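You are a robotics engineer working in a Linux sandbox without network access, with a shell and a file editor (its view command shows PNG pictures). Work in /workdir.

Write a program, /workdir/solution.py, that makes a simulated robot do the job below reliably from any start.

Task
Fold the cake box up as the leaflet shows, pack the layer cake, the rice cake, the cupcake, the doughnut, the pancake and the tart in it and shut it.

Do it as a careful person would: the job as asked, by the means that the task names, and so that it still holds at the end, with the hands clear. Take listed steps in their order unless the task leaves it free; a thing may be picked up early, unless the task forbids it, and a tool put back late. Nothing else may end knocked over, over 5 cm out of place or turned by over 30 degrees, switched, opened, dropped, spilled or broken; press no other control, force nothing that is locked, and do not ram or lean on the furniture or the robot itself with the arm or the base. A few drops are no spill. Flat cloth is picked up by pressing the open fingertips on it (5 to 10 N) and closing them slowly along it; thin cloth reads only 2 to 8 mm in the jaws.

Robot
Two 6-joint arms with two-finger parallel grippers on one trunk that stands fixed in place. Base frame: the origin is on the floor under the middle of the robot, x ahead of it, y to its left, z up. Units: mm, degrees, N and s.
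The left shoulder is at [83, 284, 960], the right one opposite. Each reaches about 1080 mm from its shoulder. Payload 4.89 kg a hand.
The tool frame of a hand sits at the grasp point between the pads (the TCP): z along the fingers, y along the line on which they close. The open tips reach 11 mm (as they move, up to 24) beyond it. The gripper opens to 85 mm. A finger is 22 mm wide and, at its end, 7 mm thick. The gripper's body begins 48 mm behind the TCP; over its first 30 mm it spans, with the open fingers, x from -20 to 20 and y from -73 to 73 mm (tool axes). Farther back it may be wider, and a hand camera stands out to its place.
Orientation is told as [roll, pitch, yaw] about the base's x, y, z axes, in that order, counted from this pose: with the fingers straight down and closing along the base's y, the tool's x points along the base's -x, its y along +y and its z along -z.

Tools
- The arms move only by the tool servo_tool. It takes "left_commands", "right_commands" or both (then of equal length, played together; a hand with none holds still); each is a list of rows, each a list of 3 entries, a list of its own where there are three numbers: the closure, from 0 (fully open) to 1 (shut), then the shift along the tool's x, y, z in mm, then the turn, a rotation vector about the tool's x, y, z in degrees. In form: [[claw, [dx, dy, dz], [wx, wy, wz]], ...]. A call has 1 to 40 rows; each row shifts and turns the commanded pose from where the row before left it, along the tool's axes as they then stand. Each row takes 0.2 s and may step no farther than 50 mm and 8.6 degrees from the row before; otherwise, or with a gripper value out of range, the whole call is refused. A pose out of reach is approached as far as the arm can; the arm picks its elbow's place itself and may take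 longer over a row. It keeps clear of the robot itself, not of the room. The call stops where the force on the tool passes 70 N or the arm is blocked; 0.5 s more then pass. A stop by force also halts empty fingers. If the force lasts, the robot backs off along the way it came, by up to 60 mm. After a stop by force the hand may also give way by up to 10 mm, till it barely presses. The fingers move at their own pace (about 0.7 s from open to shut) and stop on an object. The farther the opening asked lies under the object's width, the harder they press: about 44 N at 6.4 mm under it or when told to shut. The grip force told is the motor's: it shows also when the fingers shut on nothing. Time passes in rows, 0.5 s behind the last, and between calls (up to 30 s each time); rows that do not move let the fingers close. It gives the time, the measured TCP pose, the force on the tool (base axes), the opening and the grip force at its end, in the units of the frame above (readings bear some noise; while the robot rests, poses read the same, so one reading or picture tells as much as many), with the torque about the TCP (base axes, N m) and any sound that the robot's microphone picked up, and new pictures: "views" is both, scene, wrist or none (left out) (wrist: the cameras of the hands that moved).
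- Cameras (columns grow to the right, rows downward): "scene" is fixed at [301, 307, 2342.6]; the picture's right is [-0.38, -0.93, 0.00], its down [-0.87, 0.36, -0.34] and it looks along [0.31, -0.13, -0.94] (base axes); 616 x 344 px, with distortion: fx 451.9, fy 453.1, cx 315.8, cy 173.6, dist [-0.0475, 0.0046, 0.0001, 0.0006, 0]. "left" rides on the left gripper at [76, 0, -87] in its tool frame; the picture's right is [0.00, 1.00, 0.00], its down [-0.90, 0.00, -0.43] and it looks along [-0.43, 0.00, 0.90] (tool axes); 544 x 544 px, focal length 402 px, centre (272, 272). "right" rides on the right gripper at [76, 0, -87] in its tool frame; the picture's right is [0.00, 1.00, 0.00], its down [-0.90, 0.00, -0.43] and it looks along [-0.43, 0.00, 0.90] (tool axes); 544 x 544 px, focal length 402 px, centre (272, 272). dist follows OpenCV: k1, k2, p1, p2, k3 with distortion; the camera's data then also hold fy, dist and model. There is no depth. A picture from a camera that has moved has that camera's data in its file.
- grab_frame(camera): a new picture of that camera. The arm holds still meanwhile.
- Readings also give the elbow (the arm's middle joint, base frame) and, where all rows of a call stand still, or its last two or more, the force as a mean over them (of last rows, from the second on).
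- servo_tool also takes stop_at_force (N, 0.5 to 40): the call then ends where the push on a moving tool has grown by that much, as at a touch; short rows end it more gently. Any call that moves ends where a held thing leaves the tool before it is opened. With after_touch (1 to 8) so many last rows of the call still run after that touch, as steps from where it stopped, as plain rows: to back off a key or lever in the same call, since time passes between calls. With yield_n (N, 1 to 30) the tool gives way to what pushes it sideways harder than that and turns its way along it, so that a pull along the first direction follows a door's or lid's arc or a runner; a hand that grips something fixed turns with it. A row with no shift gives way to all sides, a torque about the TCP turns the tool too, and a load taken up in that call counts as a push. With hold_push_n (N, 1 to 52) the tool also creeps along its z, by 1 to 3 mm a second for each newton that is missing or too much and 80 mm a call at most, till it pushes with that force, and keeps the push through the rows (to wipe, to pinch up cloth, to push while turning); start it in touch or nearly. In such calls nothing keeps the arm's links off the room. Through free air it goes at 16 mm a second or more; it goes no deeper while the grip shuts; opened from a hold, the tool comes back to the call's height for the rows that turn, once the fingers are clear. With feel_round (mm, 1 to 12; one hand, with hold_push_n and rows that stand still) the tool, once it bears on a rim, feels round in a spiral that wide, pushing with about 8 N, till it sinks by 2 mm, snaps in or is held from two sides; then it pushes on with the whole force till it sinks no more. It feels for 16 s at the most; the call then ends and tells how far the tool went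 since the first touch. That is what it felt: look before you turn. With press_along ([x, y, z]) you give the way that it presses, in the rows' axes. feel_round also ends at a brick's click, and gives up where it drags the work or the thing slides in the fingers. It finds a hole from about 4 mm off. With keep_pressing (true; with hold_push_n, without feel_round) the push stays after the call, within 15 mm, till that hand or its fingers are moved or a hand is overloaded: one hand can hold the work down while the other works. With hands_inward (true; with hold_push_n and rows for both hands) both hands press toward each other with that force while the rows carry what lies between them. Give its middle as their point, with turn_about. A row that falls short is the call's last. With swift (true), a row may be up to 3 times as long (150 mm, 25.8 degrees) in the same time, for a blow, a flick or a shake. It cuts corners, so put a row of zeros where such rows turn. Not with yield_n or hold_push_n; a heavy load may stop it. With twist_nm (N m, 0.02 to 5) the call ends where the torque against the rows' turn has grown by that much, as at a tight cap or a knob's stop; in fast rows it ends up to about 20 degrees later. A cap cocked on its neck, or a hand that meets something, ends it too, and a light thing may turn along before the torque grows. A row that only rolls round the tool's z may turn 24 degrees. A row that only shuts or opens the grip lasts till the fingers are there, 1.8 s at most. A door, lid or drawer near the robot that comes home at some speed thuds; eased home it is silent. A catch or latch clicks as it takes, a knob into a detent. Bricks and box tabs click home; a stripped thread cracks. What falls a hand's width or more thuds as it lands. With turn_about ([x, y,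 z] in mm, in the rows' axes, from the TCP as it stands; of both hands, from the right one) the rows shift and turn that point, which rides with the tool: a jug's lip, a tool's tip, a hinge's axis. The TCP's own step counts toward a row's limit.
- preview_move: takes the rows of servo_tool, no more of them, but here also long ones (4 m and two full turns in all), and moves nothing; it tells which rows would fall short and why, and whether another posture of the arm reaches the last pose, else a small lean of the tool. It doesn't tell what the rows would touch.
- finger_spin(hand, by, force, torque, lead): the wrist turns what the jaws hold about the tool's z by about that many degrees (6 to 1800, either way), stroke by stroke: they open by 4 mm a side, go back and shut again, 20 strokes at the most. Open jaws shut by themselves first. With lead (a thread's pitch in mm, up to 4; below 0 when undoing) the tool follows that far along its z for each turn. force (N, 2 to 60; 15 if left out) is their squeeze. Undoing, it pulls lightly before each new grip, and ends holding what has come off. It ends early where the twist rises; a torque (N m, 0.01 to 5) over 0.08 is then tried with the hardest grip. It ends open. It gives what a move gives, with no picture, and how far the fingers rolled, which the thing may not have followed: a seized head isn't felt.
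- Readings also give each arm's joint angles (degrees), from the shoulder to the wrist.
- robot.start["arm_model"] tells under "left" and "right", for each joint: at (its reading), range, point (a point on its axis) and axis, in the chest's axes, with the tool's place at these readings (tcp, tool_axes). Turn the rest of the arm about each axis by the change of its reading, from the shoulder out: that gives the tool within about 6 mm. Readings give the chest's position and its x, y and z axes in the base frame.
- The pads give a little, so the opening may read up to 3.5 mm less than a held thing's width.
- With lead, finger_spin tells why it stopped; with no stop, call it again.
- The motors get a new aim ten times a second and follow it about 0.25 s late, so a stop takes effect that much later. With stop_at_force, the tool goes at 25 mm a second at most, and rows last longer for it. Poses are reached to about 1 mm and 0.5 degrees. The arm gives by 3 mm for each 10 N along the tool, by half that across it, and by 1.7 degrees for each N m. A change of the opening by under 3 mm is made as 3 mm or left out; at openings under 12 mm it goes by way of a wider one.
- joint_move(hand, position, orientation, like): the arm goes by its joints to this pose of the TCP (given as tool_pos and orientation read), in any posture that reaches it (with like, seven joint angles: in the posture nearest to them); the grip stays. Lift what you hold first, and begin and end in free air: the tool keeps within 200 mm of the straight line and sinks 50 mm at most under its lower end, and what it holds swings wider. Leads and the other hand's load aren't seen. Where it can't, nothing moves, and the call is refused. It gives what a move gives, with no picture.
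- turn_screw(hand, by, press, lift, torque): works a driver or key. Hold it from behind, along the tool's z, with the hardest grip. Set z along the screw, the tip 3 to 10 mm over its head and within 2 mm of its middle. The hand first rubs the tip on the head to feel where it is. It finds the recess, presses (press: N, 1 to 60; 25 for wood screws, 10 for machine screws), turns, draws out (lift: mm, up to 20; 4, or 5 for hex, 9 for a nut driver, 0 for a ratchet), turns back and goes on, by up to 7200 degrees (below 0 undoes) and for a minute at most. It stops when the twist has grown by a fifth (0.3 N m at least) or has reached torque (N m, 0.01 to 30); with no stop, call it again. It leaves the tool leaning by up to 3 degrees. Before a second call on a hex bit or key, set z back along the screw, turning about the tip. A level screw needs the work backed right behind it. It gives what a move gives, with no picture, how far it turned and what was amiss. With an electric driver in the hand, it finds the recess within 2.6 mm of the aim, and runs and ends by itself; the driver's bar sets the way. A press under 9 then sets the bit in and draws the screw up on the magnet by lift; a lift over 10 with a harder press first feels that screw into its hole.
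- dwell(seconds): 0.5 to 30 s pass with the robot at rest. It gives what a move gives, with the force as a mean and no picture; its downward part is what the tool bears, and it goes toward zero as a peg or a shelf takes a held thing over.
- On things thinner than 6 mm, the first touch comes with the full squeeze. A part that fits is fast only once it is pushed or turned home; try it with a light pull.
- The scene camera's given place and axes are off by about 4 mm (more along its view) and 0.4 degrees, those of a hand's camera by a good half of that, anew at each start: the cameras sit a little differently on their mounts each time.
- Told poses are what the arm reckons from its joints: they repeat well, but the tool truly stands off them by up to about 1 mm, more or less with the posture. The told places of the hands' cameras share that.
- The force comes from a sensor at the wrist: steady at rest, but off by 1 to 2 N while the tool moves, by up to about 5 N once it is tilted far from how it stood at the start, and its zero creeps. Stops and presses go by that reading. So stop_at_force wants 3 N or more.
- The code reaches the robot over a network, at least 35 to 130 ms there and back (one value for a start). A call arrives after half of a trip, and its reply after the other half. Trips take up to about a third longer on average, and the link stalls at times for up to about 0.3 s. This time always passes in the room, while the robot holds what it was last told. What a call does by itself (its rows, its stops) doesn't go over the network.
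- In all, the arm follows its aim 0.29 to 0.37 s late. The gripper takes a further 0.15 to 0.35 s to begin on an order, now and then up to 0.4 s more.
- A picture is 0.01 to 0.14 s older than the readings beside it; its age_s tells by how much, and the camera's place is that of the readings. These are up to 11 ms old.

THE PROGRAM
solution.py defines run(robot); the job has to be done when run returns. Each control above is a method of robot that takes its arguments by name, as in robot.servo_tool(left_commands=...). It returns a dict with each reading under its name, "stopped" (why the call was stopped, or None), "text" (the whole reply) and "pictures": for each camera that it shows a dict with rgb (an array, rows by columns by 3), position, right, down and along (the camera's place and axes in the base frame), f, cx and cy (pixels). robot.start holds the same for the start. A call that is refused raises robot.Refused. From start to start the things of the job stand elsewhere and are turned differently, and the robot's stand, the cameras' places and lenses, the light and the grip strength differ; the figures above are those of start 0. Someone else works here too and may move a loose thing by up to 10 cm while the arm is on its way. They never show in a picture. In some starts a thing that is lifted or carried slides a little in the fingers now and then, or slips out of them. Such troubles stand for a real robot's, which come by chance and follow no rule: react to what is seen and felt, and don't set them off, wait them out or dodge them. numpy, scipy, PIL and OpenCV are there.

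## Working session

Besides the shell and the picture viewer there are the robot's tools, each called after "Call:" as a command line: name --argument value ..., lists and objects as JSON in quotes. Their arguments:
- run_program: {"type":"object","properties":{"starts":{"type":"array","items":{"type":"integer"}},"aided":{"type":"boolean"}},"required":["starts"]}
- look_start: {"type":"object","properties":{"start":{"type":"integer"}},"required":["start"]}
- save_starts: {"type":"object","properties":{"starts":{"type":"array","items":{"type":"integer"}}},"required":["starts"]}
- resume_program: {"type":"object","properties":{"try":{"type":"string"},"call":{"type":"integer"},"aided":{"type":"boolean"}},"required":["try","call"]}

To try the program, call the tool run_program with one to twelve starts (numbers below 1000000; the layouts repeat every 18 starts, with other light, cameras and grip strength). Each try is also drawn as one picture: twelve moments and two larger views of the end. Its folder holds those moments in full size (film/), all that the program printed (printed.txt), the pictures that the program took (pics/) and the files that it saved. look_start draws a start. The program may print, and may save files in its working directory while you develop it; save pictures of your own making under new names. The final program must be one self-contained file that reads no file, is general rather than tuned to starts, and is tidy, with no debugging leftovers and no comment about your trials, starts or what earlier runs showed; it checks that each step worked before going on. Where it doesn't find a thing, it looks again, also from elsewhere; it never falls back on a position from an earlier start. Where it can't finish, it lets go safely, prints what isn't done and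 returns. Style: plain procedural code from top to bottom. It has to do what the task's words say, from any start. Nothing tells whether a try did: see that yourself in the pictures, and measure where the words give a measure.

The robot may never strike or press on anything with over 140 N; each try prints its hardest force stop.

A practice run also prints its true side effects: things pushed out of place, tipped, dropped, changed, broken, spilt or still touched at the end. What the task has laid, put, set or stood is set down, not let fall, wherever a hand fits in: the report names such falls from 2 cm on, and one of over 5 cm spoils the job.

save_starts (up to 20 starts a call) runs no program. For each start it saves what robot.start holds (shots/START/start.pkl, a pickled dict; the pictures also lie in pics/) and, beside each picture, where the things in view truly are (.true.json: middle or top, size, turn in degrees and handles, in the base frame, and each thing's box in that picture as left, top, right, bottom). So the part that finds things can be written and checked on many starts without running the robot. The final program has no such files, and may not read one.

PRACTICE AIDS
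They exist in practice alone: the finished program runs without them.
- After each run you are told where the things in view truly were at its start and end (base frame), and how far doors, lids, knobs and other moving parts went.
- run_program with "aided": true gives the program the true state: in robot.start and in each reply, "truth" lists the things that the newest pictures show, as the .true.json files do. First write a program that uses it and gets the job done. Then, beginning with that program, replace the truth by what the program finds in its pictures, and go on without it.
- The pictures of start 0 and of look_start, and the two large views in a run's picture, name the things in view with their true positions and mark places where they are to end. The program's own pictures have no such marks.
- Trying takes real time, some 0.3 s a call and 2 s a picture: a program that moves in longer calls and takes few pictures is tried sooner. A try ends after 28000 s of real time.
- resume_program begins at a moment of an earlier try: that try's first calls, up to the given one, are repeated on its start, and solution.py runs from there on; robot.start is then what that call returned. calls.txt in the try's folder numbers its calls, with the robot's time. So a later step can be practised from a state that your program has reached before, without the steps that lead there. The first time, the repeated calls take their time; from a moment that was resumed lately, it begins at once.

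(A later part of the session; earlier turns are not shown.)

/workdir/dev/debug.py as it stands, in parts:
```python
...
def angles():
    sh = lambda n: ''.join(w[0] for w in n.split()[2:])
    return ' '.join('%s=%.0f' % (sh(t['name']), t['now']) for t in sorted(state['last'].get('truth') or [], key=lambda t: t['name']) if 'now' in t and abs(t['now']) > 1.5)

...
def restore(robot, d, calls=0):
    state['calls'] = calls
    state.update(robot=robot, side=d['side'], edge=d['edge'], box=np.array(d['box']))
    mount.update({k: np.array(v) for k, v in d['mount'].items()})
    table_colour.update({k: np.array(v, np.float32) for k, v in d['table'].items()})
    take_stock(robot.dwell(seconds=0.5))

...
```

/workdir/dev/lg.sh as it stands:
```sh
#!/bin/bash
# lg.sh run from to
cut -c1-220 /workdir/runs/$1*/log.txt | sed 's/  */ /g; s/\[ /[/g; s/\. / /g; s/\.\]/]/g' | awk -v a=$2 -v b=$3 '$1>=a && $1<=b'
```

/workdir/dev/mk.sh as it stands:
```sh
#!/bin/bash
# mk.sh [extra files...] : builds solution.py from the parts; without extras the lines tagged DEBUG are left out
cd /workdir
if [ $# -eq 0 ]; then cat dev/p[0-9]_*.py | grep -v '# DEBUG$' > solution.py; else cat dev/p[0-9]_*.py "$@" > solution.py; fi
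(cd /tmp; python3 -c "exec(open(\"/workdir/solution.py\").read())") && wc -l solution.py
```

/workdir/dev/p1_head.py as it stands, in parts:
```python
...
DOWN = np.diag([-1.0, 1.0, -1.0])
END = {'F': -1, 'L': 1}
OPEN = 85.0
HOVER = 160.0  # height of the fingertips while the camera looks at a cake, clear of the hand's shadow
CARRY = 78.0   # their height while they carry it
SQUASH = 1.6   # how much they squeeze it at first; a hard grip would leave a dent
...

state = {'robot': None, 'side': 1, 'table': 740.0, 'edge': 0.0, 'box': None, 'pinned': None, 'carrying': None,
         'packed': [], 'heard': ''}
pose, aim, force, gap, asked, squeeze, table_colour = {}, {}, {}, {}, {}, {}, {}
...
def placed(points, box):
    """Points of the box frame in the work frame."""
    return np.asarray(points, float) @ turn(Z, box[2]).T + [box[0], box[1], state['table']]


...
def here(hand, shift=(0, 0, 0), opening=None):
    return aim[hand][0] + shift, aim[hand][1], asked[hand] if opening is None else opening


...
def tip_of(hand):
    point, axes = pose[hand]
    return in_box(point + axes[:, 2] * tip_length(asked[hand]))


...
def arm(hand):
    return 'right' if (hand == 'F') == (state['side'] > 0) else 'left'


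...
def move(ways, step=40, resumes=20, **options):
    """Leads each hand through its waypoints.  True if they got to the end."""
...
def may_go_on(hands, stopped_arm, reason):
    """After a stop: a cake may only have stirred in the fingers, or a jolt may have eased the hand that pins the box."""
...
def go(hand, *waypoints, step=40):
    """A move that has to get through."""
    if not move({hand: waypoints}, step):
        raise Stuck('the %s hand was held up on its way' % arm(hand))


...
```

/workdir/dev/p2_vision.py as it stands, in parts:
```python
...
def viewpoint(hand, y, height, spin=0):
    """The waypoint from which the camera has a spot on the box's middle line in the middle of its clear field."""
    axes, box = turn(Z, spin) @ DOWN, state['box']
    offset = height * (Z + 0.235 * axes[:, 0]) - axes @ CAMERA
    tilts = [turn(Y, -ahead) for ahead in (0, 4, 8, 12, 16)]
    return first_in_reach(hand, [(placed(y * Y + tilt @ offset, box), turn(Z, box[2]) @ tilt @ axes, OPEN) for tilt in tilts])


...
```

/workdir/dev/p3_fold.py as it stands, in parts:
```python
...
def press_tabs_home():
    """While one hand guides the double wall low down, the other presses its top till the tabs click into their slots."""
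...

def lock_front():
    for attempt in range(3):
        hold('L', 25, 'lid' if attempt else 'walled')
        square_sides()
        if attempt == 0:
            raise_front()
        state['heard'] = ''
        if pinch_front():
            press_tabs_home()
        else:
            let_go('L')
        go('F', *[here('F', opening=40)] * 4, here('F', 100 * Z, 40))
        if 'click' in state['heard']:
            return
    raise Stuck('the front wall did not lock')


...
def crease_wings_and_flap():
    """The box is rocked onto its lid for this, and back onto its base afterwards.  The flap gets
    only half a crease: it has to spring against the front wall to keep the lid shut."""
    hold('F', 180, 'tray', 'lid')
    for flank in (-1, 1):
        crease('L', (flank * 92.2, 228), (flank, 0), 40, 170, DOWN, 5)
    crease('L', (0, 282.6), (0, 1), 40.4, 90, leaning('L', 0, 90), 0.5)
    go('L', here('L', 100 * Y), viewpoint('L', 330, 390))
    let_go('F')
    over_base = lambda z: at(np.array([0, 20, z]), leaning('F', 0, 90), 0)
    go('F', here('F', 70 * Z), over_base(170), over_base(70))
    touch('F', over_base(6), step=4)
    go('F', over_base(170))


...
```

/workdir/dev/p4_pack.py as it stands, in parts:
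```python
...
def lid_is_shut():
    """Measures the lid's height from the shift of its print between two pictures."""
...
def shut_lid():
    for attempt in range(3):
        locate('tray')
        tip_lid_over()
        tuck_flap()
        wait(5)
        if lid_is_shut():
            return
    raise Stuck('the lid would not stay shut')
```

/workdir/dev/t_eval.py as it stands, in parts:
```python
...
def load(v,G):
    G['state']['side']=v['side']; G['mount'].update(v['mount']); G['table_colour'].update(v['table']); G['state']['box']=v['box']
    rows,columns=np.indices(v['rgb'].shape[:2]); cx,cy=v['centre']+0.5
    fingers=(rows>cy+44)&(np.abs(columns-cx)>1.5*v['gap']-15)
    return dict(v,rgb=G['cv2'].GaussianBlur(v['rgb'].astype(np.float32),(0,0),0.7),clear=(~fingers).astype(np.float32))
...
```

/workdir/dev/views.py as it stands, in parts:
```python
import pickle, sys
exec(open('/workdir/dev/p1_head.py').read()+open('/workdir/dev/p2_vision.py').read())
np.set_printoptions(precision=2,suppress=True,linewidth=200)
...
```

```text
truly, at the end (base frame, mm): cake box middle [707.0, 61.0, 741.0], turned -179.0 degrees; cake box inside top [707.0, 60.0, 743.0], turned -179.0 degrees; cake box lid middle [707.0, 54.0, 787.0], turned to 93.9 degrees (shut 90.0, open 0.0); cake box back wall middle [708.0, -21.0, 766.0], turned to 87.6 degrees (shut 90.0, open 0.0); cake box wall top middle [706.0, 140.0, 789.0], turned to 90.9 degrees (shut 90.0, open 0.0); cake box right back ear middle [638.0, -17.0, 766.0], turned to 90.7 degrees (shut 90.0, open 0.0); cake box right lid wing middle [618.0, 56.0, 769.0], turned to 99.4 degrees (shut 90.0, open 0.0); cake box left lid wing middle [796.0, 58.0, 769.0], turned to 99.3 degrees (shut 90.0, open 0.0); cake box right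 side middle [610.0, 60.0, 766.0], turned to 89.5 degrees (shut 90.0, open 0.0); cake box left side middle [803.0, 62.0, 766.0], turned to 89.5 degrees (shut 90.0, open 0.0); cake box lid flap middle [706.0, 132.0, 766.0], turned to 85.8 degrees (shut 90.0, open 0.0); cake box inner wall middle [706.0, 136.0, 766.0], turned to 88.2 degrees (shut 90.0, open 0.0); cake box front wall middle [706.0, 143.0, 766.0], turned to 89.4 degrees (shut 90.0, open 0.0); cake box right front ear middle [639.0, 139.0, 766.0], turned to 89.6 degrees (shut 90.0, open 0.0); leaf board middle [831.0, -433.0, 745.0], turned 0.0 degrees; box leaflet middle [1106.0, 69.0, 873.0], turned -82.0 degrees
truly, parts that move: cake box right front ear turns from 90 (shut) to 0 (open) degrees: -0 at the start, -33.2 to 160.7 on the way, 89.6 at the end; cake box inner wall turns from 90 (shut) to 0 (open) degrees: -0 at the start, -0 to 108.7 on the way, 88.2 at the end; cake box wall top turns from 90 (shut) to 0 (open) degrees: -0 at the start, -0 to 97.5 on the way, 90.9 at the end; cake box front wall turns from 90 (shut) to 0 (open) degrees: -0 at the start, -0 to 90.5 on the way, 89.4 at the end; cake box right lid wing turns from 90 (shut) to 0 (open) degrees: 0 at the start, 0 to 169.7 on the way, 99.4 at the end; cake box right side turns from 90 (shut) to 0 (open) degrees: 0 at the start, -0.1 to 147.8 on the way, 89.5 at the end; cake box right back ear turns from 90 (shut) to 0 (open) degrees: 0 at the start, -33.2 to 160.6 on the way, 90.7 at the end; cake box lid turns from 90 (shut) to 0 (open) degrees: -0 at the start, -1.3 to 93.9 on the way, 93.9 at the end
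The box is folded, packed and shut.

start 95: the program ran to its end; ended at 857 s after 389 calls; force stops 0; side effects: none; picture: runs/063_start95/film.png
truly, at the start (base frame, mm): cake box middle [788.0, -121.0, 741.0], turned 10.0 degrees; layer cake middle [885.0, 280.0, 765.0], turned 73.0 degrees; cake box inside top [788.0, -119.0, 743.0], turned 10.0 degrees; rice cake middle [805.0, -437.0, 765.0], turned -86.0 degrees; cupcake middle [809.0, 318.0, 767.0], turned 61.0 degrees; doughnut middle [890.0, -446.0, 760.0], turned -98.0 degrees; pancake middle [733.0, 357.0, 761.0], turned 76.0 degrees; tart middle [975.0, -455.0, 761.0], turned -83.0 degrees; cake box left lid wing middle [644.0, 66.0, 741.0], turned to 0.0 degrees (shut 90.0, open 0.0); cake box lid flap middle [737.0, 177.0, 741.0], turned to 0.0 degrees (shut 90.0, open 0.0); cake box left front ear middle [688.0, -247.0, 741.0], turned to -0.0 degrees (shut 90.0, open 0.0); cake box lid middle [753.0, 82.0, 741.0], turned to 0.0 degrees (shut 90.0, open 0.0); cake box left side middle [669.0, -142.0, 741.0], turned to 0.0 degrees (shut 90.0, open 0.0); leaf board middle [809.0, 318.0, 745.0], turned 66.0 degrees; cake box left back ear middle [651.0, -38.0, 741.0], turned to 0.0 degrees (shut 90.0, open 0.0); cake box front wall middle [806.0, -225.0, 741.0], turned to -0.0 degrees (shut 90.0, open 0.0)
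truly, at the end (base frame, mm): cake box middle [706.0, -76.0, 741.0], turned 0.0 degrees; layer cake middle [653.0, -40.0, 758.0], turned 1.0 degrees; cake box inside top [706.0, -75.0, 743.0], turned 0.0 degrees; rice cake middle [652.0, -107.0, 758.0], turned 0.0 degrees; cupcake middle [702.0, -36.0, 760.0], turned 69.0 degrees; doughnut middle [705.0, -100.0, 753.0], turned -97.0 degrees; pancake middle [754.0, -38.0, 754.0], turned 0.0 degrees; tart middle [758.0, -102.0, 754.0], turned -81.0 degrees; cake box lid middle [706.0, -69.0, 787.0], turned to 94.2 degrees (shut 90.0, open 0.0); cake box back wall middle [706.0, 6.0, 766.0], turned to 87.6 degrees (shut 90.0, open 0.0); cake box wall top middle [706.0, -155.0, 789.0], turned to 91.5 degrees (shut 90.0, open 0.0); cake box left back ear middle [636.0, 2.0, 766.0], turned to 89.7 degrees (shut 90.0, open 0.0); cake box right back ear middle [776.0, 2.0, 766.0], turned to 90.1 degrees (shut 90.0, open 0.0); cake box left lid wing middle [617.0, -72.0, 769.0], turned to 99.5 degrees (shut 90.0, open 0.0); cake box right lid wing middle [795.0, -72.0, 769.0], turned to 98.7 degrees (shut 90.0, open 0.0); cake box left side middle [609.0, -77.0, 766.0], turned to 89.6 degrees (shut 90.0, open 0.0)
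truly, parts that move: cake box left lid wing turns from 90 (shut) to 0 (open) degrees: 0 at the start, -1.1 to 169.7 on the way, 99.5 at the end; cake box lid flap turns from 90 (shut) to 0 (open) degrees: 0 at the start, 0 to 103.7 on the way, 85.5 at the end; cake box left front ear turns from 90 (shut) to 0 (open) degrees: -0 at the start, -33.5 to 160 on the way, 89.6 at the end; cake box lid turns from 90 (shut) to 0 (open) degrees: 0 at the start, -1.3 to 94.2 on the way, 94.2 at the end; cake box left side turns from 90 (shut) to 0 (open) degrees: 0 at the start, -0.7 to 147.9 on the way, 89.6 at the end; cake box left back ear turns from 90 (shut) to 0 (open) degrees: 0 at the start, -33.5 to 159.9 on the way, 89.7 at the end; cake box front wall turns from 90 (shut) to 0 (open) degrees: -0 at the start, -0 to 90.6 on the way, 89.4 at the end; cake box back wall turns from 90 (shut) to 0 (open) degrees: -0 at the start, -0 to 90.7 on the way, 87.6 at the end
The box is folded, packed and shut.

start 96: the program ran to its end; ended at 878 s after 404 calls; force stops 0; side effects: none; picture: runs/063_start96/film.png
truly, at the start (base frame, mm): cake box middle [767.0, 5.0, 741.0], turned -161.0 degrees; layer cake middle [711.0, 414.0, 765.0], turned -85.0 degrees; cake box inside top [767.0, 3.0, 743.0], turned -161.0 degrees; rice cake middle [755.0, -373.0, 765.0], turned -153.0 degrees; cupcake middle [796.0, 407.0, 767.0], turned -97.0 degrees; doughnut middle [781.0, -455.0, 760.0], turned -165.0 degrees; pancake middle [881.0, 401.0, 761.0], turned -82.0 degrees; tart middle [807.0, -536.0, 761.0], turned -150.0 degrees; leaf board middle [796.0, 407.0, 745.0], turned -92.0 degrees; cake box inner wall middle [716.0, 156.0, 741.0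], turned to 0.0 degrees (shut 90.0, open 0.0); cake box wall top middle [725.0, 131.0, 741.0], turned to -0.0 degrees (shut 90.0, open 0.0); cake box right lid wing middle [729.0, -229.0, 741.0], turned to 0.0 degrees (shut 90.0, open 0.0); cake box front wall middle [733.0, 105.0, 741.0], turned to -0.0 degrees (shut 90.0, open 0.0); cake box right back ear middle [686.0, -133.0, 741.0], turned to 0.0 degrees (shut 90.0, open 0.0); cake box left front ear middle [847.0, 145.0, 741.0], turned to -0.0 degrees (shut 90.0, open 0.0); cake box right front ear middle [618.0, 68.0, 741.0], turned to -0.0 degrees (shut 90.0, open 0.0)
truly, at the end (base frame, mm): cake box middle [707.0, 60.0, 741.0], turned 180.0 degrees; cake box inside top [707.0, 58.0, 743.0], turned 180.0 degrees; cake box lid middle [707.0, 53.0, 787.0], turned to 93.9 degrees (shut 90.0, open 0.0); cake box back wall middle [707.0, -22.0, 766.0], turned to 87.9 degrees (shut 90.0, open 0.0); cake box wall top middle [708.0, 139.0, 789.0], turned to 91.1 degrees (shut 90.0, open 0.0); cake box right back ear middle [637.0, -16.0, 766.0], turned to 92.6 degrees (shut 90.0, open 0.0); cake box right lid wing middle [618.0, 57.0, 769.0], turned to 98.8 degrees (shut 90.0, open 0.0); cake box left lid wing middle [796.0, 55.0, 769.0], turned to 98.7 degrees (shut 90.0, open 0.0); cake box right side middle [611.0, 61.0, 766.0], turned to 89.6 degrees (shut 90.0, open 0.0); cake box left side middle [804.0, 59.0, 766.0], turned to 89.6 degrees (shut 90.0, open 0.0); cake box lid flap middle [708.0, 130.0, 765.0], turned to 85.9 degrees (shut 90.0, open 0.0); cake box inner wall middle [708.0, 135.0, 766.0], turned to 88.0 degrees (shut 90.0, open 0.0); cake box front wall middle [708.0, 142.0, 766.0], turned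 to 89.4 degrees (shut 90.0, open 0.0); cake box right front ear middle [640.0, 139.0, 766.0], turned to 89.6 degrees (shut 90.0, open 0.0); leaf board middle [776.0, -456.0, 745.0], turned -157.0 degrees
truly, parts that move: cake box inner wall turns from 90 (shut) to 0 (open) degrees: 0 at the start, 0 to 108.1 on the way, 88 at the end; cake box wall top turns from 90 (shut) to 0 (open) degrees: -0 at the start, -0 to 98.1 on the way, 91.1 at the end; cake box right lid wing turns from 90 (shut) to 0 (open) degrees: 0 at the start, -0.8 to 168.4 on the way, 98.8 at the end; cake box front wall turns from 90 (shut) to 0 (open) degrees: -0 at the start, -0 to 90.5 on the way, 89.4 at the end; cake box right back ear turns from 90 (shut) to 0 (open) degrees: 0 at the start, -36.7 to 159.8 on the way, 92.6 at the end; cake box left front ear turns from 90 (shut) to 0 (open) degrees: -0 at the start, -27.7 to 154.5 on the way, 89.6 at the end; cake box right front ear turns from 90 (shut) to 0 (open) degrees: -0 at the start, -36.8 to 158.7 on the way, 89.6 at the end; cake box right side turns from 90 (shut) to 0 (open) degrees: 0 at the start, -0.4 to 148.7 on the way, 89.6 at the end
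The box is folded, packed and shut.
```

```bash
cd /workdir; for d in runs/063_*; do echo "$d picks=$(grep -c '^pick' $d/trace.txt) setdownF=$(grep -c '^set_down #[0-9]* False' $d/trace.txt) pinch=$(grep -c '^pinch_fro' $d/trace.txt) holds=$(grep -c '^hold #' $d/trace.txt) tuck=$(grep -c '^tuck' $d/trace.txt) $(grep lid_is $d/trace.txt | cut -c1-60)"; done; grep -A60 'STATE\|locate.*tray' runs/063_start89/trace.txt | grep -v '^holding\|STATE' | cut -c1-170 | sed -n 1,70p
```

```text
runs/063_start78 picks=6 setdownF=0 pinch=2 holds=6 tuck=1 lid_is_sh #403 True (49, np.float64(0.9735750760494829)) bw=
runs/063_start86 picks=6 setdownF=0 pinch=1 holds=5 tuck=1 lid_is_sh #395 True (48, np.float64(0.9293105618486666)) bw=
runs/063_start87 picks=6 setdownF=0 pinch=1 holds=5 tuck=1 lid_is_sh #379 True (47, np.float64(0.9757983653051889)) bw=
runs/063_start88 picks=6 setdownF=0 pinch=1 holds=5 tuck=1 lid_is_sh #399 True (47, np.float64(0.9485848525745819)) bw=
runs/063_start89 picks=6 setdownF=0 pinch=3 holds=7 tuck=1 lid_is_sh #466 True (49, np.float64(0.9778002869014392)) bw=
runs/063_start90 picks=6 setdownF=0 pinch=2 holds=6 tuck=1 lid_is_sh #408 True (48, np.float64(0.9695437876422104)) bw=
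runs/063_start91 picks=6 setdownF=0 pinch=2 holds=6 tuck=1 lid_is_sh #432 True (47, np.float64(0.8649804832082036)) bw=
runs/063_start92 picks=6 setdownF=0 pinch=1 holds=5 tuck=1 lid_is_sh #418 True (48, np.float64(0.9634240351156941)) bw=
runs/063_start93 picks=6 setdownF=0 pinch=1 holds=5 tuck=1 lid_is_sh #440 True (50, np.float64(0.9804361890013636)) bw=
runs/063_start94 picks=6 setdownF=0 pinch=2 holds=6 tuck=1 lid_is_sh #412 True (49, np.float64(0.9200446396382033)) bw=
runs/063_start95 picks=6 setdownF=0 pinch=1 holds=5 tuck=1 lid_is_sh #389 True (49, np.float64(0.9580950648123422)) bw=
runs/063_start96 picks=6 setdownF=0 pinch=2 holds=6 tuck=1 lid_is_sh #404 True (49, np.float64(0.9857121519638443)) bw=
locate #212 tray [646.2 -63.9  -1.3] err[-2.8  0.1 -0.3] 0.02 fw=89 iw=85 rfe=90 wt=94
hold #216 F shift[ 2.4  0.5 -0.1] 0.92
pry_up #221 miss[0.6 0.  0. ] low-8.1
bore #225 4.4 bw=35 lbe=96 rbe=96 rlw=99 rs=91
pry_up #230 miss[3. 0. 0.] low0.3
bore #234 3.9 bw=35 lbe=96 llw=100 rbe=96 rlw=99 rs=91
pry_up #239 miss[ 0. -0.  0.] low0.3
bore #243 4.6 bw=35 lbe=96 llw=100 lf=49 rbe=96 rlw=99 rs=91
locate #252 tray [646.1 -68.6  -1.8] err[-2.9  0.4  0.2] 0.68 
locate #258 tray [702.8 -67.7  -0. ] err[-2.2  0.3 -0. ] 0.39 
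locate #264 tray [703.  -67.8   0. ] err[-2.   0.2  0. ] 0.72 
  seen layer [ 880.7 -558.    42. ] err[0.7 2. ] yaw0 0.96
  seen layer [ 881.7 -557.    42. ] err[1.7 3. ] yaw0 0.94
pick #276 layer cake F (array([-53., -31.,  15.]), np.float64(21.6)) gap32.5 sq1.4
set_down #279 True [-52.8 -30.6  15.9]
locate #286 tray [703.6 -67.6   0. ] err[-1.4  0.4  0. ] 0.68 
  seen layer [649.6 -98.7   0. ] err[1.6 0.3] yaw0 0.95
pack_cake #286 layer cake true(array([-1.6, -0.3, 18. ]), 0, -180.0)
  seen rice  [863.7 367.  168. ] err[-1.3  0. ] yaw1 0.94
  seen rice  [863.7 367.  168. ] err[-1.3  0. ] yaw1 0.48
pick #297 rice cake L (array([-53.,  35.,  15.]), np.float64(21.9)) gap33.1 sq1.3
set_down #301 True [-52.6  34.4  17.2]
locate #308 tray [702.9 -67.6   0. ] err[-2.1  0.4  0. ] 0.41 
  seen rice  [651.9 -34.6   0. ] err[-1.1 -1.6] yaw0 0.94
pack_cake #308 rice cake true(array([ 1.1,  1.6, 18. ]), 0, -180.0)
  seen cupca [ 814.7 -507.     0. ] err[1.7 1. ] yaw-54 0.92
  seen cupca [ 816.7 -507.     0. ] err[3.7 1. ] yaw-54 0.89
pick #337 cupcake F (array([ -4., -27.,  11.]), np.float64(17.8)) gap40.3 sq0.5
set_down #341 True [ -3.7 -26.9  11.4]
locate #348 tray [702.9 -67.7  -0. ] err[-2.1  0.3 -0. ] 0.71 
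  seen cupca [699.9 -93.7   0. ] err[1.9 1.3] yaw-60 0.92
pack_cake #348 cupcake true(array([-1.9, -1.3, 20. ]), 0, 120.0)
  seen dough [868.7 451.    0. ] err[-0.3 -1. ] yaw1 0.95
  seen dough [869.7 381.    0. ] err[-3.3  0. ] yaw-5 0.77
  seen dough [871.7 381.    0. ] err[-1.3  0. ] yaw-5 0.93
  seen dough [871.7 380.    0. ] err[-1.3 -1. ] yaw-5 0.95
pick #365 doughnut L (array([ 0. , 36.9,  5.5]), np.float64(12.6)) gap45.2 sq0.8
set_down #369 True [-0.7 37.   5.5]
locate #376 tray [702.7 -67.6   0.1] err[-2.3  0.4  0.1] 0.35 
  seen dough [701.7 -30.8   0. ] err[-1.3  0.2] yaw-7 0.92
pack_cake #376 doughnut true(array([ 1.3, -0.2, 13. ]), 0, 173.0)
  seen panca [ 747.7 -452.    39. ] err[1.7 3. ] yaw0 0.93
  seen panca [ 748.7 -451.    39. ] err[2.7 4. ] yaw0 0.91
pick #387 pancake F (array([ 49. , -33. ,   5.5]), np.float64(12.3)) gap28.7 sq1.0
set_down #390 True [ 48.8 -32.5   5.8]
locate #397 tray [702.8 -68.7  -0.2] err[-3.2  0.3 -0.2] 0.90 
  seen panca [ 749.7 -102.8    0. ] err[-0.3 -0.8] yaw0 0.88
pack_cake #397 pancake true(array([ 0.3,  0.8, 14. ]), 0, -180.0)
  seen tart [872.7 537.    0. ] err[-1.3  0. ] yaw16 0.85
  seen tart [871.7 536.    0. ] err[-2.3 -1. ] yaw16 0.78
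pick #425 tart L (array([53., 30.,  8.]), np.float64(14.9)) gap42.0 sq0.8
set_down #430 True [53.4 29.8  7.7]
locate #437 tray [702.8 -68.6  -0.2] err[-3.2  0.4 -0.2] 0.93 
  seen tart [755.9 -39.8   0. ] err[-1.1 -0.8] yaw24 0.73
pack_cake #437 tart true(array([ 1.1,  0.8, 14. ]), 0, -156.0)
locate #440 tray [702.9 -68.7  -0.2] err[-3.1  0.3 -0.2] 0.93 
tip_lid_o #447 bw=91 fw=89 iw=85 lbe=96 l=63 rbe=96 rfe=90 wt=94
tuck_flap #460 bw=88 fw=89 iw=85 lbe=92 l=94 lf=86 rbe=92 wt=94
lid_is_sh #466 True (49, np.float64(0.9778002869014392)) bw=88 lbe=92 llw=100 l=94 rbe=92 rlw=99 rs=91 wt=94
```

View /workdir/runs/063_start93/film.png

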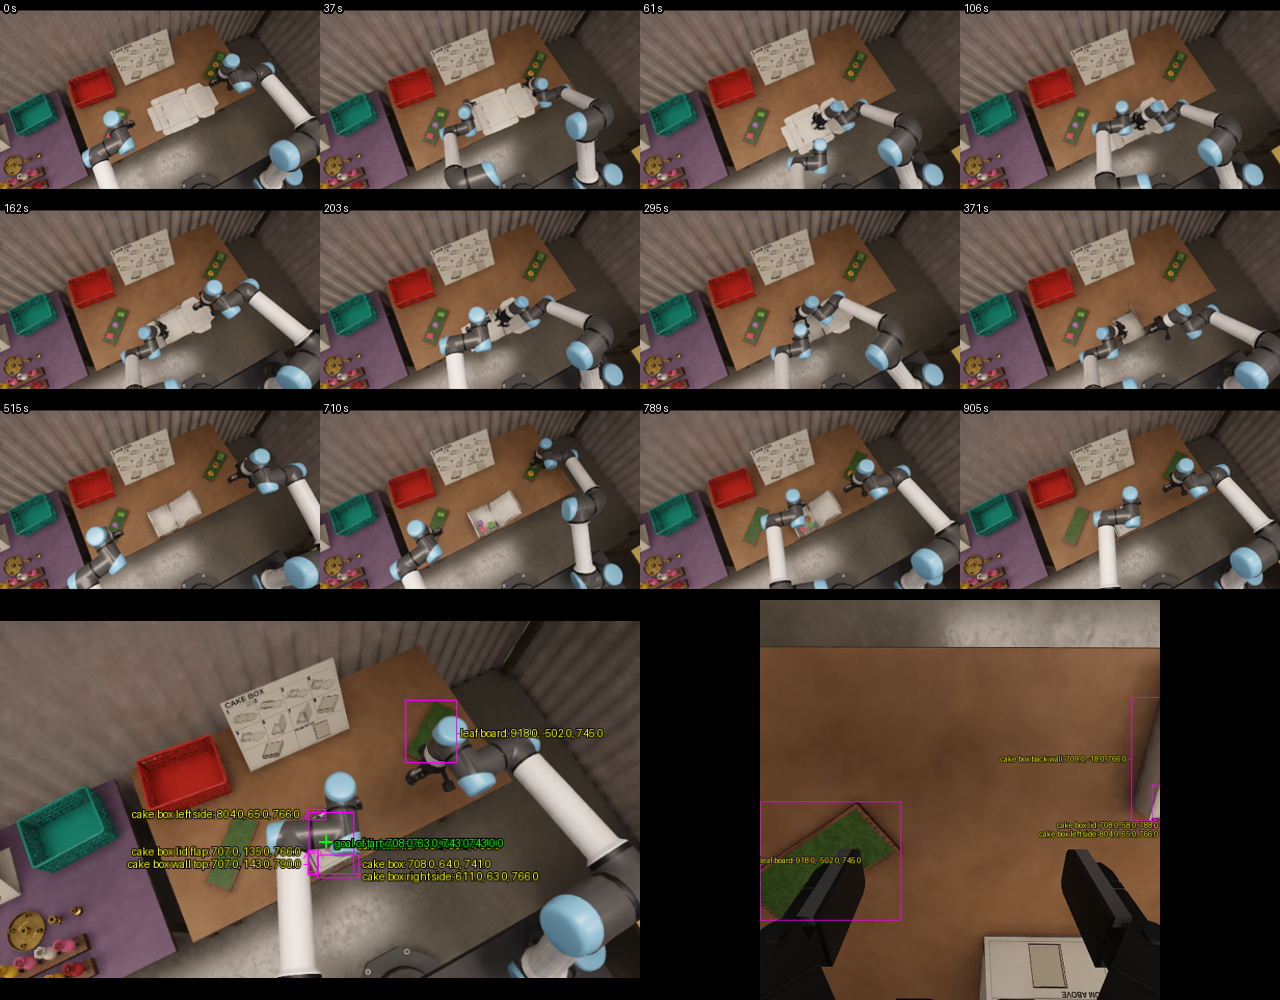

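```bash
cd /workdir && for s in 78 89 90 91 94 96; do echo == $s; grep 'pinch_fro\|press_tab\|heard' runs/063_start$s/trace.txt | cut -c1-140; done; dev/lg.sh 063_start89 108 175 | grep -i 'pinch\|press_t' | sed 's/L\[.*g[0-9.]*\/[0-9.]* / /' | cut -c1-170
```

```text
== 78
pinch_fro #116 13.3 [  2.8  -1.1 -11.4] bw=2 fw=89 iw=102 lbe=87 rbe=88 rfe=90 rs=89 wt=72
pinch_fro #136 9.1 [-0.9  0.5 -6.7] fw=90 iw=110 lbe=87 rbe=88 rfe=90 rs=91 wt=70
   ! heard: click, click
press_tab #145 fw=89 iw=86 lfe=90 ls=90 rbe=88 rfe=90 rs=91 wt=94
== 89
pinch_fro #116 15.7 [  0.6   2.1 -12.3] bw=3 fw=89 iw=93 lbe=88 rbe=87 rfe=90 rs=90 wt=76
pinch_fro #136 10.4 [ 3.3  1.  -5.6] fw=90 iw=109 lbe=87 rbe=87 rfe=90 rs=88 wt=70
press_tab #154 fw=90 iw=108 lfe=90 ls=88 rbe=87 rfe=90 rs=88 wt=70
pinch_fro #172 9.3 [ 1.5  0.8 -9.3] fw=90 iw=109 lbe=87 rbe=87 rfe=90 rs=92 wt=71
   ! heard: click, click
press_tab #181 fw=89 iw=85 lfe=90 ls=91 rbe=87 rfe=90 rs=92 wt=94
== 90
pinch_fro #116 18.4 [  5.9  -0.2 -11.4] bw=2 fw=89 iw=82 lbe=89 lfe=90 ls=90 rbe=86 wt=83
pinch_fro #137 12.5 [ 2.5 -5.2 -1.7] fw=90 iw=106 lbe=88 lfe=90 ls=89 rbe=86 wt=69
   ! heard: click, click
press_tab #146 fw=89 iw=86 lbe=88 lfe=90 ls=90 rfe=90 rs=90 wt=93
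== 91
pinch_fro #116 18.5 [ 2.9 -0.4 -4.6] bw=2 fw=89 iw=81 lbe=86 rbe=87 rfe=90 rs=90 wt=84
pinch_fro #137 10.5 [ 2.8 -5.5 -2.2] fw=90 iw=109 lbe=86 rbe=87 rfe=90 rs=89 wt=70
   ! heard: click, click
press_tab #149 fw=89 iw=89 lfe=90 ls=89 rbe=87 rfe=90 rs=89 wt=90
== 94
pinch_fro #116 18.0 [ 2.1  0.7 -5.5] bw=2 fw=89 iw=81 lbe=88 lfe=90 rbe=87 rfe=90 rs=90 wt=84
pinch_fro #138 9.1 [ 2.9 -7.  -4.6] fw=90 iw=109 lbe=88 lfe=90 rbe=86 rfe=90 rs=89 wt=72
   ! heard: click, click
press_tab #147 fw=89 iw=88 lbe=88 lfe=90 ls=89 rbe=86 rfe=90 rs=89 wt=91
== 96
pinch_fro #116 16.8 [  3.1   2.6 -11.3] bw=2 fw=89 iw=90 lbe=88 rbe=87 rfe=90 rs=90 wt=78
pinch_fro #136 9.2 [ 1.8 -1.5 -8.2] fw=90 iw=108 lbe=88 rbe=86 rfe=90 rs=88 wt=72
   ! heard: click, click
press_tab #145 fw=89 iw=88 lfe=90 ls=89 rbe=86 rfe=90 rs=89 wt=91
109 253.7 lock_front/pinch_fron [647 -60 0] F[-34.7 -145.2 57.7][-0.8 1.6 0.4] g56.0/0.1  fw=52 lbe=88 rbe=87 rfe=89 rs=88 wt=54
110 258.2 lock_front/pinch_fron [647 -60 0] F[-34.7 -62.4 37 ][-1.7 1.4 3.6] g56.3/0.5  fw=86 iw=4 lbe=88 rbe=87 rfe=89 rs=88 wt=80
111 262.8 lock_front/pinch_fron [647 -60 0] F[-34.5 -72.2 16.1][2.5 14.7 -4.4] g21.5/19.1  fw=89 iw=63 lbe=88 rbe=87 rfe=90 rs=90 wt=96
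112 264.1 pinch_fron/wait [647 -60 0] F[-34.4 -72.3 16.2][2.8 13.5 -4.7] g21.5/18.9  fw=89 iw=64 lbe=88 rbe=87 rfe=90 rs=90 wt=96
113 265.6 lock_front/pinch_fron [647 -60 0] F[-34.6 -72.3 16.2][3.2 0.8 -8.2] g21.2/18.1  fw=89 iw=64 lbe=88 rbe=87 rfe=90 rs=90 wt=95
114 267.2 lock_front/pinch_fron [647 -60 0] F[-34.9 -72.3 17.7][3.8 2.2 -10.3] g20.3/16.4  fw=89 iw=71 lbe=88 rbe=87 rfe=90 rs=90 wt=91
115 269.4 lock_front/pinch_fron [647 -60 0] F[-34.6 -73.3 21.9][-1.3 0.3 -11.9] g17.7/18.7  bw=2 fw=89 iw=84 lbe=88 rbe=87 rfe=90 rs=90 wt=82
116 270.9 lock_front/pinch_fron [647 -60 0] F[-34.6 -73.7 25.1][0.6 2.1 -12.3] g15.7/14.7  bw=3 fw=89 iw=93 lbe=88 rbe=87 rfe=90 rs=90 wt=76
133 303.5 lock_front/pinch_fron [648 -59 0] F[-34.9 -145.6 58.3][-1.7 2.4 0.5] g55.7/0.0  fw=52 iw=55 lbe=87 ls=87 rbe=87 rfe=89 wt=56
134 308.0 lock_front/pinch_fron [648 -59 -1] F[-34.2 -63.6 38.3][-1.2 -3.5 3.8] g56.8/2.2  fw=83 iw=54 lbe=87 rbe=87 rfe=89 rs=88 wt=56
135 313.5 lock_front/pinch_fron [648 -59 -1] F[-35.2 -77.4 14.9][3.4 1.1 -5.6] g10.4/11.0  fw=90 iw=109 lbe=87 rbe=87 rfe=90 rs=88 wt=70
136 314.9 pinch_fron/wait [648 -59 -1] F[-35.2 -77.5 14.9][3.3 1 -5.6] g10.4/10.5  fw=90 iw=109 lbe=87 rbe=87 rfe=90 rs=88 wt=70
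137 318.9 lock_front/press_tabs [648 -59 -1] F[-34.8 -77.7 9.7][2.8 1.3 2 ] g10.4/2.2  fw=90 iw=109 lbe=87 rbe=87 rfe=90 rs=88 wt=70
138 320.1 lock_front/press_tabs [648 -59 -1] F[-34.7 -77.7 9.3][0.3 1 2.7] g10.4/1.7  fw=90 iw=109 lbe=87 rbe=87 rfe=90 rs=88 wt=70
139 324.0 lock_front/press_tabs [648 -59 -1] F[-34.7 -77.8 9.3][1 0.7 0.4] g10.4/2.0  fw=90 iw=109 lbe=87 lfe=90 ls=88 rfe=90 rs=88 wt=70
140 326.9 lock_front/press_tabs [647 -59 -1] F[-35.7 -78 9.5][0.8 0.9 0.4] g10.4/1.9  fw=90 iw=109 lbe=87 lfe=90 ls=88 rfe=90 rs=88 wt=70
141 330.4 lock_front/press_tabs [647 -59 -1] F[-36 -77.9 9.7][3 0.4 -0.5] g10.4/2.2  fw=90 iw=109 lbe=87 lfe=90 ls=88 rfe=90 rs=88 wt=70
142 331.7 lock_front/press_tabs [647 -59 -1] F[-36 -77.8 9.7][-0.2 1.3 0.8] g10.4/2.1  fw=90 iw=109 lbe=87 lfe=90 ls=88 rfe=90 rs=88 wt=70
143 333.7 lock_front/press_tabs [647 -59 -1] F[-36 -77.7 9.8][-2.9 0.3 3.1] g10.4/7.4  fw=90 iw=109 lbe=87 lfe=90 ls=88 rfe=90 rs=88 wt=70
144 336.2 lock_front/press_tabs [647 -59 -1] F[-35.9 -77.7 9.7][-0.8 -0.5 2.6] g10.4/7.8  fw=90 iw=109 lbe=87 lfe=90 ls=88 rfe=90 rs=88 wt=70
145 337.5 lock_front/press_tabs [647 -59 -1] F[-35.8 -77.5 9.7][-2.5 0.1 3 ] g10.4/7.1  fw=90 iw=109 lbe=87 lfe=90 ls=88 rfe=90 rs=88 wt=70
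146 339.9 lock_front/press_tabs [647 -59 -1] F[-35.3 -77.1 8.7][0.5 0.8 0.8] g10.7/0.0  fw=90 iw=109 lbe=87 lfe=90 ls=88 rfe=90 rs=88 wt=70
147 342.4 lock_front/press_tabs [647 -59 -1] F[-35.7 -76.9 9.2][0.2 1.1 0.8] g10.7/0.1  fw=90 iw=109 lbe=87 lfe=90 ls=88 rfe=90 rs=88 wt=70
148 343.8 lock_front/press_tabs [647 -58 -1] F[-35.1 -77.1 8.7][0.3 1.1 0.8] g10.7/0.6  fw=90 iw=109 lbe=87 lfe=90 ls=88 rfe=90 rs=88 wt=70
149 346.1 lock_front/press_tabs [646 -59 0] F[-35.2 -77.5 8.4][0.3 0.2 0.7] g10.7/8.7  fw=90 iw=109 lbe=87 lfe=90 ls=88 rfe=90 rs=88 wt=70
150 348.6 lock_front/press_tabs [647 -59 0] F[-35 -77.3 8.4][3.2 0.3 0.6] g10.4/8.0  fw=90 iw=109 lbe=87 lfe=90 ls=88 rfe=90 rs=88 wt=70
151 350.0 lock_front/press_tabs [646 -59 0] F[-35.1 -77.2 8.4][0.1 1.1 0.7] g10.4/7.5  fw=90 iw=109 lbe=87 lfe=90 ls=88 rfe=90 rs=88 wt=70
152 351.9 lock_front/press_tabs [646 -58 0] F[-35.2 -77.2 8.4][-0 0.6 0.8] g15.9/0.1  fw=90 iw=109 lbe=87 lfe=90 ls=88 rfe=90 rs=88 wt=70
153 354.2 lock_front/press_tabs [646 -58 0] F[-35.2 -77.2 8.3][0.3 0.5 0.8] g15.9/0.0  fw=90 iw=108 lbe=87 lfe=90 ls=88 rfe=90 rs=88 wt=70
154 356.5 lock_front/press_tabs [646 -58 0] F[-35.1 -77.2 8.3][0.2 0.6 0.7] g15.9/0.0  fw=90 iw=108 lfe=90 ls=88 rbe=87 rfe=90 rs=88 wt=70
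169 385.3 lock_front/pinch_fron [647 -58 0] F[-34.7 -145.4 57.6][-1.1 2.1 0.3] g56.3/0.1  fw=90 iw=108 lbe=87 ls=92 rbe=87 rfe=90 wt=70
170 389.9 lock_front/pinch_fron [647 -58 0] F[-34.5 -62.3 36.1][-1.3 1.5 1.4] g56.3/0.0  fw=90 iw=108 lbe=87 rbe=87 rfe=90 rs=92 wt=70
171 394.4 lock_front/pinch_fron [647 -58 0] F[-34.7 -77.6 13.4][0.8 2.2 -2.7] g10.4/9.8  fw=90 iw=109 lbe=87 rbe=87 rfe=90 rs=92 wt=70
172 395.8 pinch_fron/wait [647 -58 0] F[-34.8 -78.2 14.4][1.5 0.8 -9.3] g9.3/8.0  fw=90 iw=109 lbe=87 rbe=87 rfe=90 rs=92 wt=71
173 400.0 lock_front/press_tabs [647 -58 0] F[-34.8 -77.7 8.6][-1 -0.4 0.5] g10.4/1.1  fw=90 iw=103 lbe=87 rbe=87 rfe=90 rs=92 wt=76
174 401.1 lock_front/press_tabs [647 -58 0] F[-34 -77.7 8.2][-0.6 0.6 0.9] g10.4/0.6  fw=90 iw=102 lbe=87 rbe=87 rfe=90 rs=92 wt=76
175 406.2 lock_front/press_tabs [647 -58 0] F[-33.9 -77.7 8.1][-0.3 0.1 -0.3] g10.4/0.9  fw=90 iw=102 lbe=87 lfe=90 ls=91 rfe=90 rs=92 wt=77
```

```bash
cd /workdir && for d in runs/06[23]_*; do echo $(basename $d) $(grep -h '^pry_up' $d/trace.txt | sed 's/.*low//' | tr '\n' ' '); done; python3 - <<'EOF'
import json,glob
zs=set()
for f in glob.glob('/workdir/shots/*/pics/*scene*.true.json')+glob.glob('/workdir/shots/*/*scene*.true.json'):
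    d=json.load(open(f))
    d=d if isinstance(d,list) else d.get('things',d.get('truth',[]))
    for t in d:
        if t['name']=='cake box': zs.add(t['centre'][2] if 'centre' in t else None)
print(zs)
EOF
```

```text
062_start74 -8.2 -0.4 -8.6 0.1 0.1
062_start75 -8.1 0.7 -8.2 1.0 0.7
062_start76 -7.7 0.5 -8.2 1.4 0.9
062_start77 -8.0 0.3 -7.4 0.4 0.4
062_start78 -8.1 -1.1
062_start79 -8.0 -0.2 -6.8 0.2 0.2
062_start80 -8.4 1.5 -8.3 -0.3 -0.1
062_start81 -7.2 0.2 -8.0 0.3 0.5
062_start82 -8.5 -0.3 -7.0 -0.4 0.1
062_start83 -8.1 0.2 -7.9 0.1 0.1
062_start84 -7.8 0.0 -7.9 -0.2 -0.2
062_start85 -8.5 0.3 -8.0 0.5 0.3
063_start78 -7.5 -0.9 -8.1 0.4 0.3
063_start86 -7.6 0.5 -7.6 0.0 -0.3
063_start87 -7.7 1.5 -7.6 0.8 0.6
063_start88 -7.7 0.8 -8.8 -0.1 -0.2
063_start89 -8.9 -0.1 -8.1 0.3 0.3
063_start90 -6.9 -0.3 -7.5 0.4 0.2
063_start91 -7.9 1.0 -7.4 0.3 0.4
063_start92 -7.9 0.2 -8.4 0.4 0.4
063_start93 -8.4 -0.6 -7.3 0.4 0.6
063_start94 -7.4 0.1 -7.9 0.3 0.2
063_start95 -7.9 0.4 -8.4 0.1 0.2
063_start96 -8.2 0.2 -8.4 0.4 0.3
{741.0}
```

```bash
cd /workdir && python3 - <<'EOF'
import pickle,glob,numpy as np
rows=[]
for f in glob.glob('shots/*/start.pkl'):
    d=pickle.load(open(f,'rb'))
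    k=[k for k in d if 'chest' in k and 'pos' in k][0]
    rows.append([*d[k], d['pictures']['left']['f'], d['pictures']['right']['f'], *d['left_tool_pos'], *d['right_tool_pos']])
rows=np.array(rows); np.set_printoptions(precision=1,suppress=True,linewidth=200)
print(len(rows)); print(rows.min(0)); print(rows.max(0))
EOF
```

```text
38
[  -0.1   -0.2  959.8  401.7  401.7  386.8  137.8  972.9  370.6 -653.7  977.8]
[   0.2    0.2  960.3  401.7  401.7  719.5  632.5 1080.   728.  -140.7 1110.2]
```

```bash
cd /workdir && rm -rf good063 && mkdir good063 && cp dev/p[0-9]_*.py good063/ && python3 - <<'EOF'
import re
for p in ['dev/p1_head.py','dev/p2_vision.py','dev/p3_fold.py','dev/p4_pack.py','dev/p5_run.py']:
    s=open(p).read()
    s=s.replace("'side': 1, 'table': 740.0, 'edge': 0.0, 'box': None, 'pinned': None, 'carrying': None,\n         'packed': [], 'heard': ''}","'side': 1, 'edge': 0.0, 'box': None, 'pinned': None, 'carrying': None, 'packed': [], 'heard': ''}")
    s=s.replace("state['table']","TABLE")
    s=s.replace("OPEN = 85.0\n","OPEN = 85.0\nTABLE = 740.0  # height of the table top\n")
    s=s.replace("(flank, 0), 40, 170, DOWN, 5)","(flank, 0), 40, 163, DOWN, 5)")
    s=s.replace("def lock_front():\n    for attempt in range(3):","def lock_front():\n    for attempt in range(5):")
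    s=s.replace("        if lid_is_shut():\n            return\n","        if lid_is_shut():\n            return move({'F': [viewpoint('F', -330, 390)]})\n")
    open(p,'w').write(s)
EOF
for f in p1_head p2_vision p3_fold p4_pack p5_run; do diff good063/$f.py dev/$f.py | grep '^>' | cut -c1-150; done
cat > dev/res.py <<'EOF'

def resumed(robot):
    restore(robot, {'side': -1, 'edge': 599.2, 'box': [642.3, -46.5, 0.2], 'mount': {'left': [-1.64, 1.83, -1.39, 0.36, 0.13, 0.11], 'right': [1.63, -0.44, 0.86, 0.1, 0.13, 0.26]}, 'table': {'left': [108.0, 75.0, 44.0], 'right': [96.0, 64.0, 36.0]}}, 117)
    state['pinned'] = ('L', state['box'][:2] - pose['L'][0][:2])
    asked['L'] = 30
    aim['L'] = (pose['L'][0] - 14 * Z, pose['L'][1])
    print('go on', may_go_on({'F': 1}, arm('L'), 'the force on the tool passed its limit'), force['L'], tip_of('L'))
    press_tabs_home()
    go('F', *[here('F', opening=40)] * 4, here('F', 100 * Z, 40))
    print(state['heard'], angles())
EOF
dev/mk.sh dev/debug.py dev/res.py
```

```text
> TABLE = 740.0  # height of the table top
> state = {'robot': None, 'side': 1, 'edge': 0.0, 'box': None, 'pinned': None, 'carrying': None, 'packed': [], 'heard': ''}
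>     return np.asarray(points, float) @ turn(Z, box[2]).T + [box[0], box[1], TABLE]
>     ground = grid(xs, ys, TABLE)
>     ground, pitch = grid(xs, ys, TABLE + foot + height), xs[1] - xs[0]
>     leaf = sum(likeness(view, grid(xs, ys, TABLE + 10), 'leaf') > 0 for view in survey(380, 660))
>     for attempt in range(5):
>         crease('L', (flank * 92.2, 228), (flank, 0), 40, 163, DOWN, 5)
>     state['packed'].append(in_box([spot[0], spot[1], TABLE]))
>             return move({'F': [viewpoint('F', -330, 390)]})
>             touch(hand, here(hand, (TABLE + 25 - aim[hand][0][2]) * Z), step=4)
1245 solution.py
```

Call:
resume_program --try "062_start78" --call 117 --aided true

```text
start 78: the program ran to its end; ended at 299 s after 13 calls; force stops 1, the hardest at 70 N; side effects: none; picture: runs/064_start78/film.png
truly, at the start (base frame, mm): cake box middle [767.0, 5.0, 741.0], turned -161.0 degrees; layer cake middle [711.0, 414.0, 765.0], turned -85.0 degrees; cake box inside top [767.0, 3.0, 743.0], turned -161.0 degrees; rice cake middle [755.0, -373.0, 765.0], turned -153.0 degrees; cupcake middle [796.0, 407.0, 767.0], turned -97.0 degrees; doughnut middle [781.0, -455.0, 760.0], turned -165.0 degrees; pancake middle [881.0, 401.0, 761.0], turned -82.0 degrees; tart middle [807.0, -536.0, 761.0], turned -150.0 degrees; cake box right lid wing middle [729.0, -229.0, 741.0], turned to 0.0 degrees (shut 90.0, open 0.0); cake box lid flap middle [863.0, -282.0, 741.0], turned to 0.0 degrees (shut 90.0, open 0.0); cake box lid middle [832.0, -191.0, 741.0], turned to 0.0 degrees (shut 90.0, open 0.0); leaf board middle [781.0, -455.0, 745.0], turned -160.0 degrees; cake box right back ear middle [686.0, -133.0, 741.0], turned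 to 0.0 degrees (shut 90.0, open 0.0); cake box inner wall middle [716.0, 156.0, 741.0], turned to 0.0 degrees (shut 90.0, open 0.0); cake box back wall middle [800.0, -96.0, 741.0], turned to -0.0 degrees (shut 90.0, open 0.0); cake box right front ear middle [618.0, 68.0, 741.0], turned to -0.0 degrees (shut 90.0, open 0.0)
truly, at the end (base frame, mm): cake box middle [646.0, 46.0, 742.0], turned 180.0 degrees; layer cake middle [711.0, 414.0, 765.0], turned -85.0 degrees; cake box inside top [646.0, 44.0, 743.0], turned 180.0 degrees; rice cake middle [734.0, -382.0, 765.0], turned -147.0 degrees; cupcake middle [796.0, 407.0, 767.0], turned -97.0 degrees; doughnut middle [767.0, -460.0, 760.0], turned -159.0 degrees; pancake middle [881.0, 401.0, 761.0], turned -82.0 degrees; tart middle [802.0, -538.0, 761.0], turned -143.0 degrees; cake box wall top middle [646.0, 124.0, 789.0], turned to 94.3 degrees (shut 90.0, open 0.0); cake box right front ear middle [579.0, 124.0, 765.0], turned to 89.6 degrees (shut 90.0, open 0.0); cake box front wall middle [646.0, 128.0, 766.0], turned to 89.4 degrees (shut 90.0, open 0.0); cake box inner wall middle [646.0, 120.0, 765.0], turned to 84.8 degrees (shut 90.0, open 0.0); cake box right side middle [549.0, 46.0, 766.0], turned to 90.1 degrees (shut 90.0, open 0.0); cake box left front ear middle [713.0, 124.0, 766.0], turned to 89.6 degrees (shut 90.0, open 0.0); cake box left side middle [742.0, 46.0, 766.0], turned to 89.8 degrees (shut 90.0, open 0.0); cake box left back ear middle [715.0, -34.0, 766.0], turned to 87.3 degrees (shut 90.0, open 0.0)
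truly, parts that move: cake box right lid wing turns from 90 (shut) to 0 (open) degrees: 0 at the start, 0 to 0 on the way, 0 at the end; cake box lid flap turns from 90 (shut) to 0 (open) degrees: 0 at the start, 0 to 0 on the way, 0 at the end; cake box lid turns from 90 (shut) to 0 (open) degrees: 0 at the start, 0 to 0 on the way, 0 at the end; cake box right back ear turns from 90 (shut) to 0 (open) degrees: 0 at the start, -34.4 to 157.4 on the way, 87.5 at the end; cake box inner wall turns from 90 (shut) to 0 (open) degrees: 0 at the start, 0 to 109.7 on the way, 84.8 at the end; cake box back wall turns from 90 (shut) to 0 (open) degrees: -0 at the start, -0 to 1.9 on the way, -0 at the end; cake box right front ear turns from 90 (shut) to 0 (open) degrees: -0 at the start, -34.4 to 158.1 on the way, 89.6 at the end; cake box wall top turns from 90 (shut) to 0 (open) degrees: -0 at the start, -0 to 97.7 on the way, 94.3 at the end
go on True [-7.  -0.5 39.3] [ 0.  28.5  7.9]
heard: click, click fw=89 iw=85 lbe=87 lfe=90 ls=90 rfe=90 rs=90 wt=94
```

```bash
cd /workdir && dev/mk.sh && grep -n -i 'debug\|truth\|open(\|pickle\|start [0-9]\|runs\b\|trial\|print(' solution.py; python3 -m pyflakes solution.py 2>/dev/null; awk '{ if (length($0)>140) print FILENAME": "FNR": "length($0) }' solution.py; python3 - <<'EOF'
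import ast,re
s=open('/workdir/solution.py').read()
t=ast.parse(s)
names=[n.name for n in t.body if isinstance(n,(ast.FunctionDef,ast.ClassDef))]+[x.id for n in t.body if isinstance(n,ast.Assign) for tg in n.targets for x in ast.walk(tg) if isinstance(x,ast.Name)]
print([n for n in names if len(re.findall(r'\b'+n+r'\b',s))<2])
EOF
```

```text
1111 solution.py
288:    """Points and outward normals along a line of corners that runs anticlockwise round the card."""
437:    """1 where a sharp step in colour runs close by.  A cake has such an outline, and glare has none."""
1109:            print('Stopped: %s. Not done: %s.' % (trouble, ', '.join(name for name, _ in steps[number:])))
1111:    print('The box is folded, packed and shut.')
solution.py: 553: 144
solution.py: 605: 158
solution.py: 626: 142
solution.py: 656: 141
solution.py: 713: 159
solution.py: 714: 158
solution.py: 717: 144
solution.py: 734: 152
solution.py: 943: 148
['run']
```

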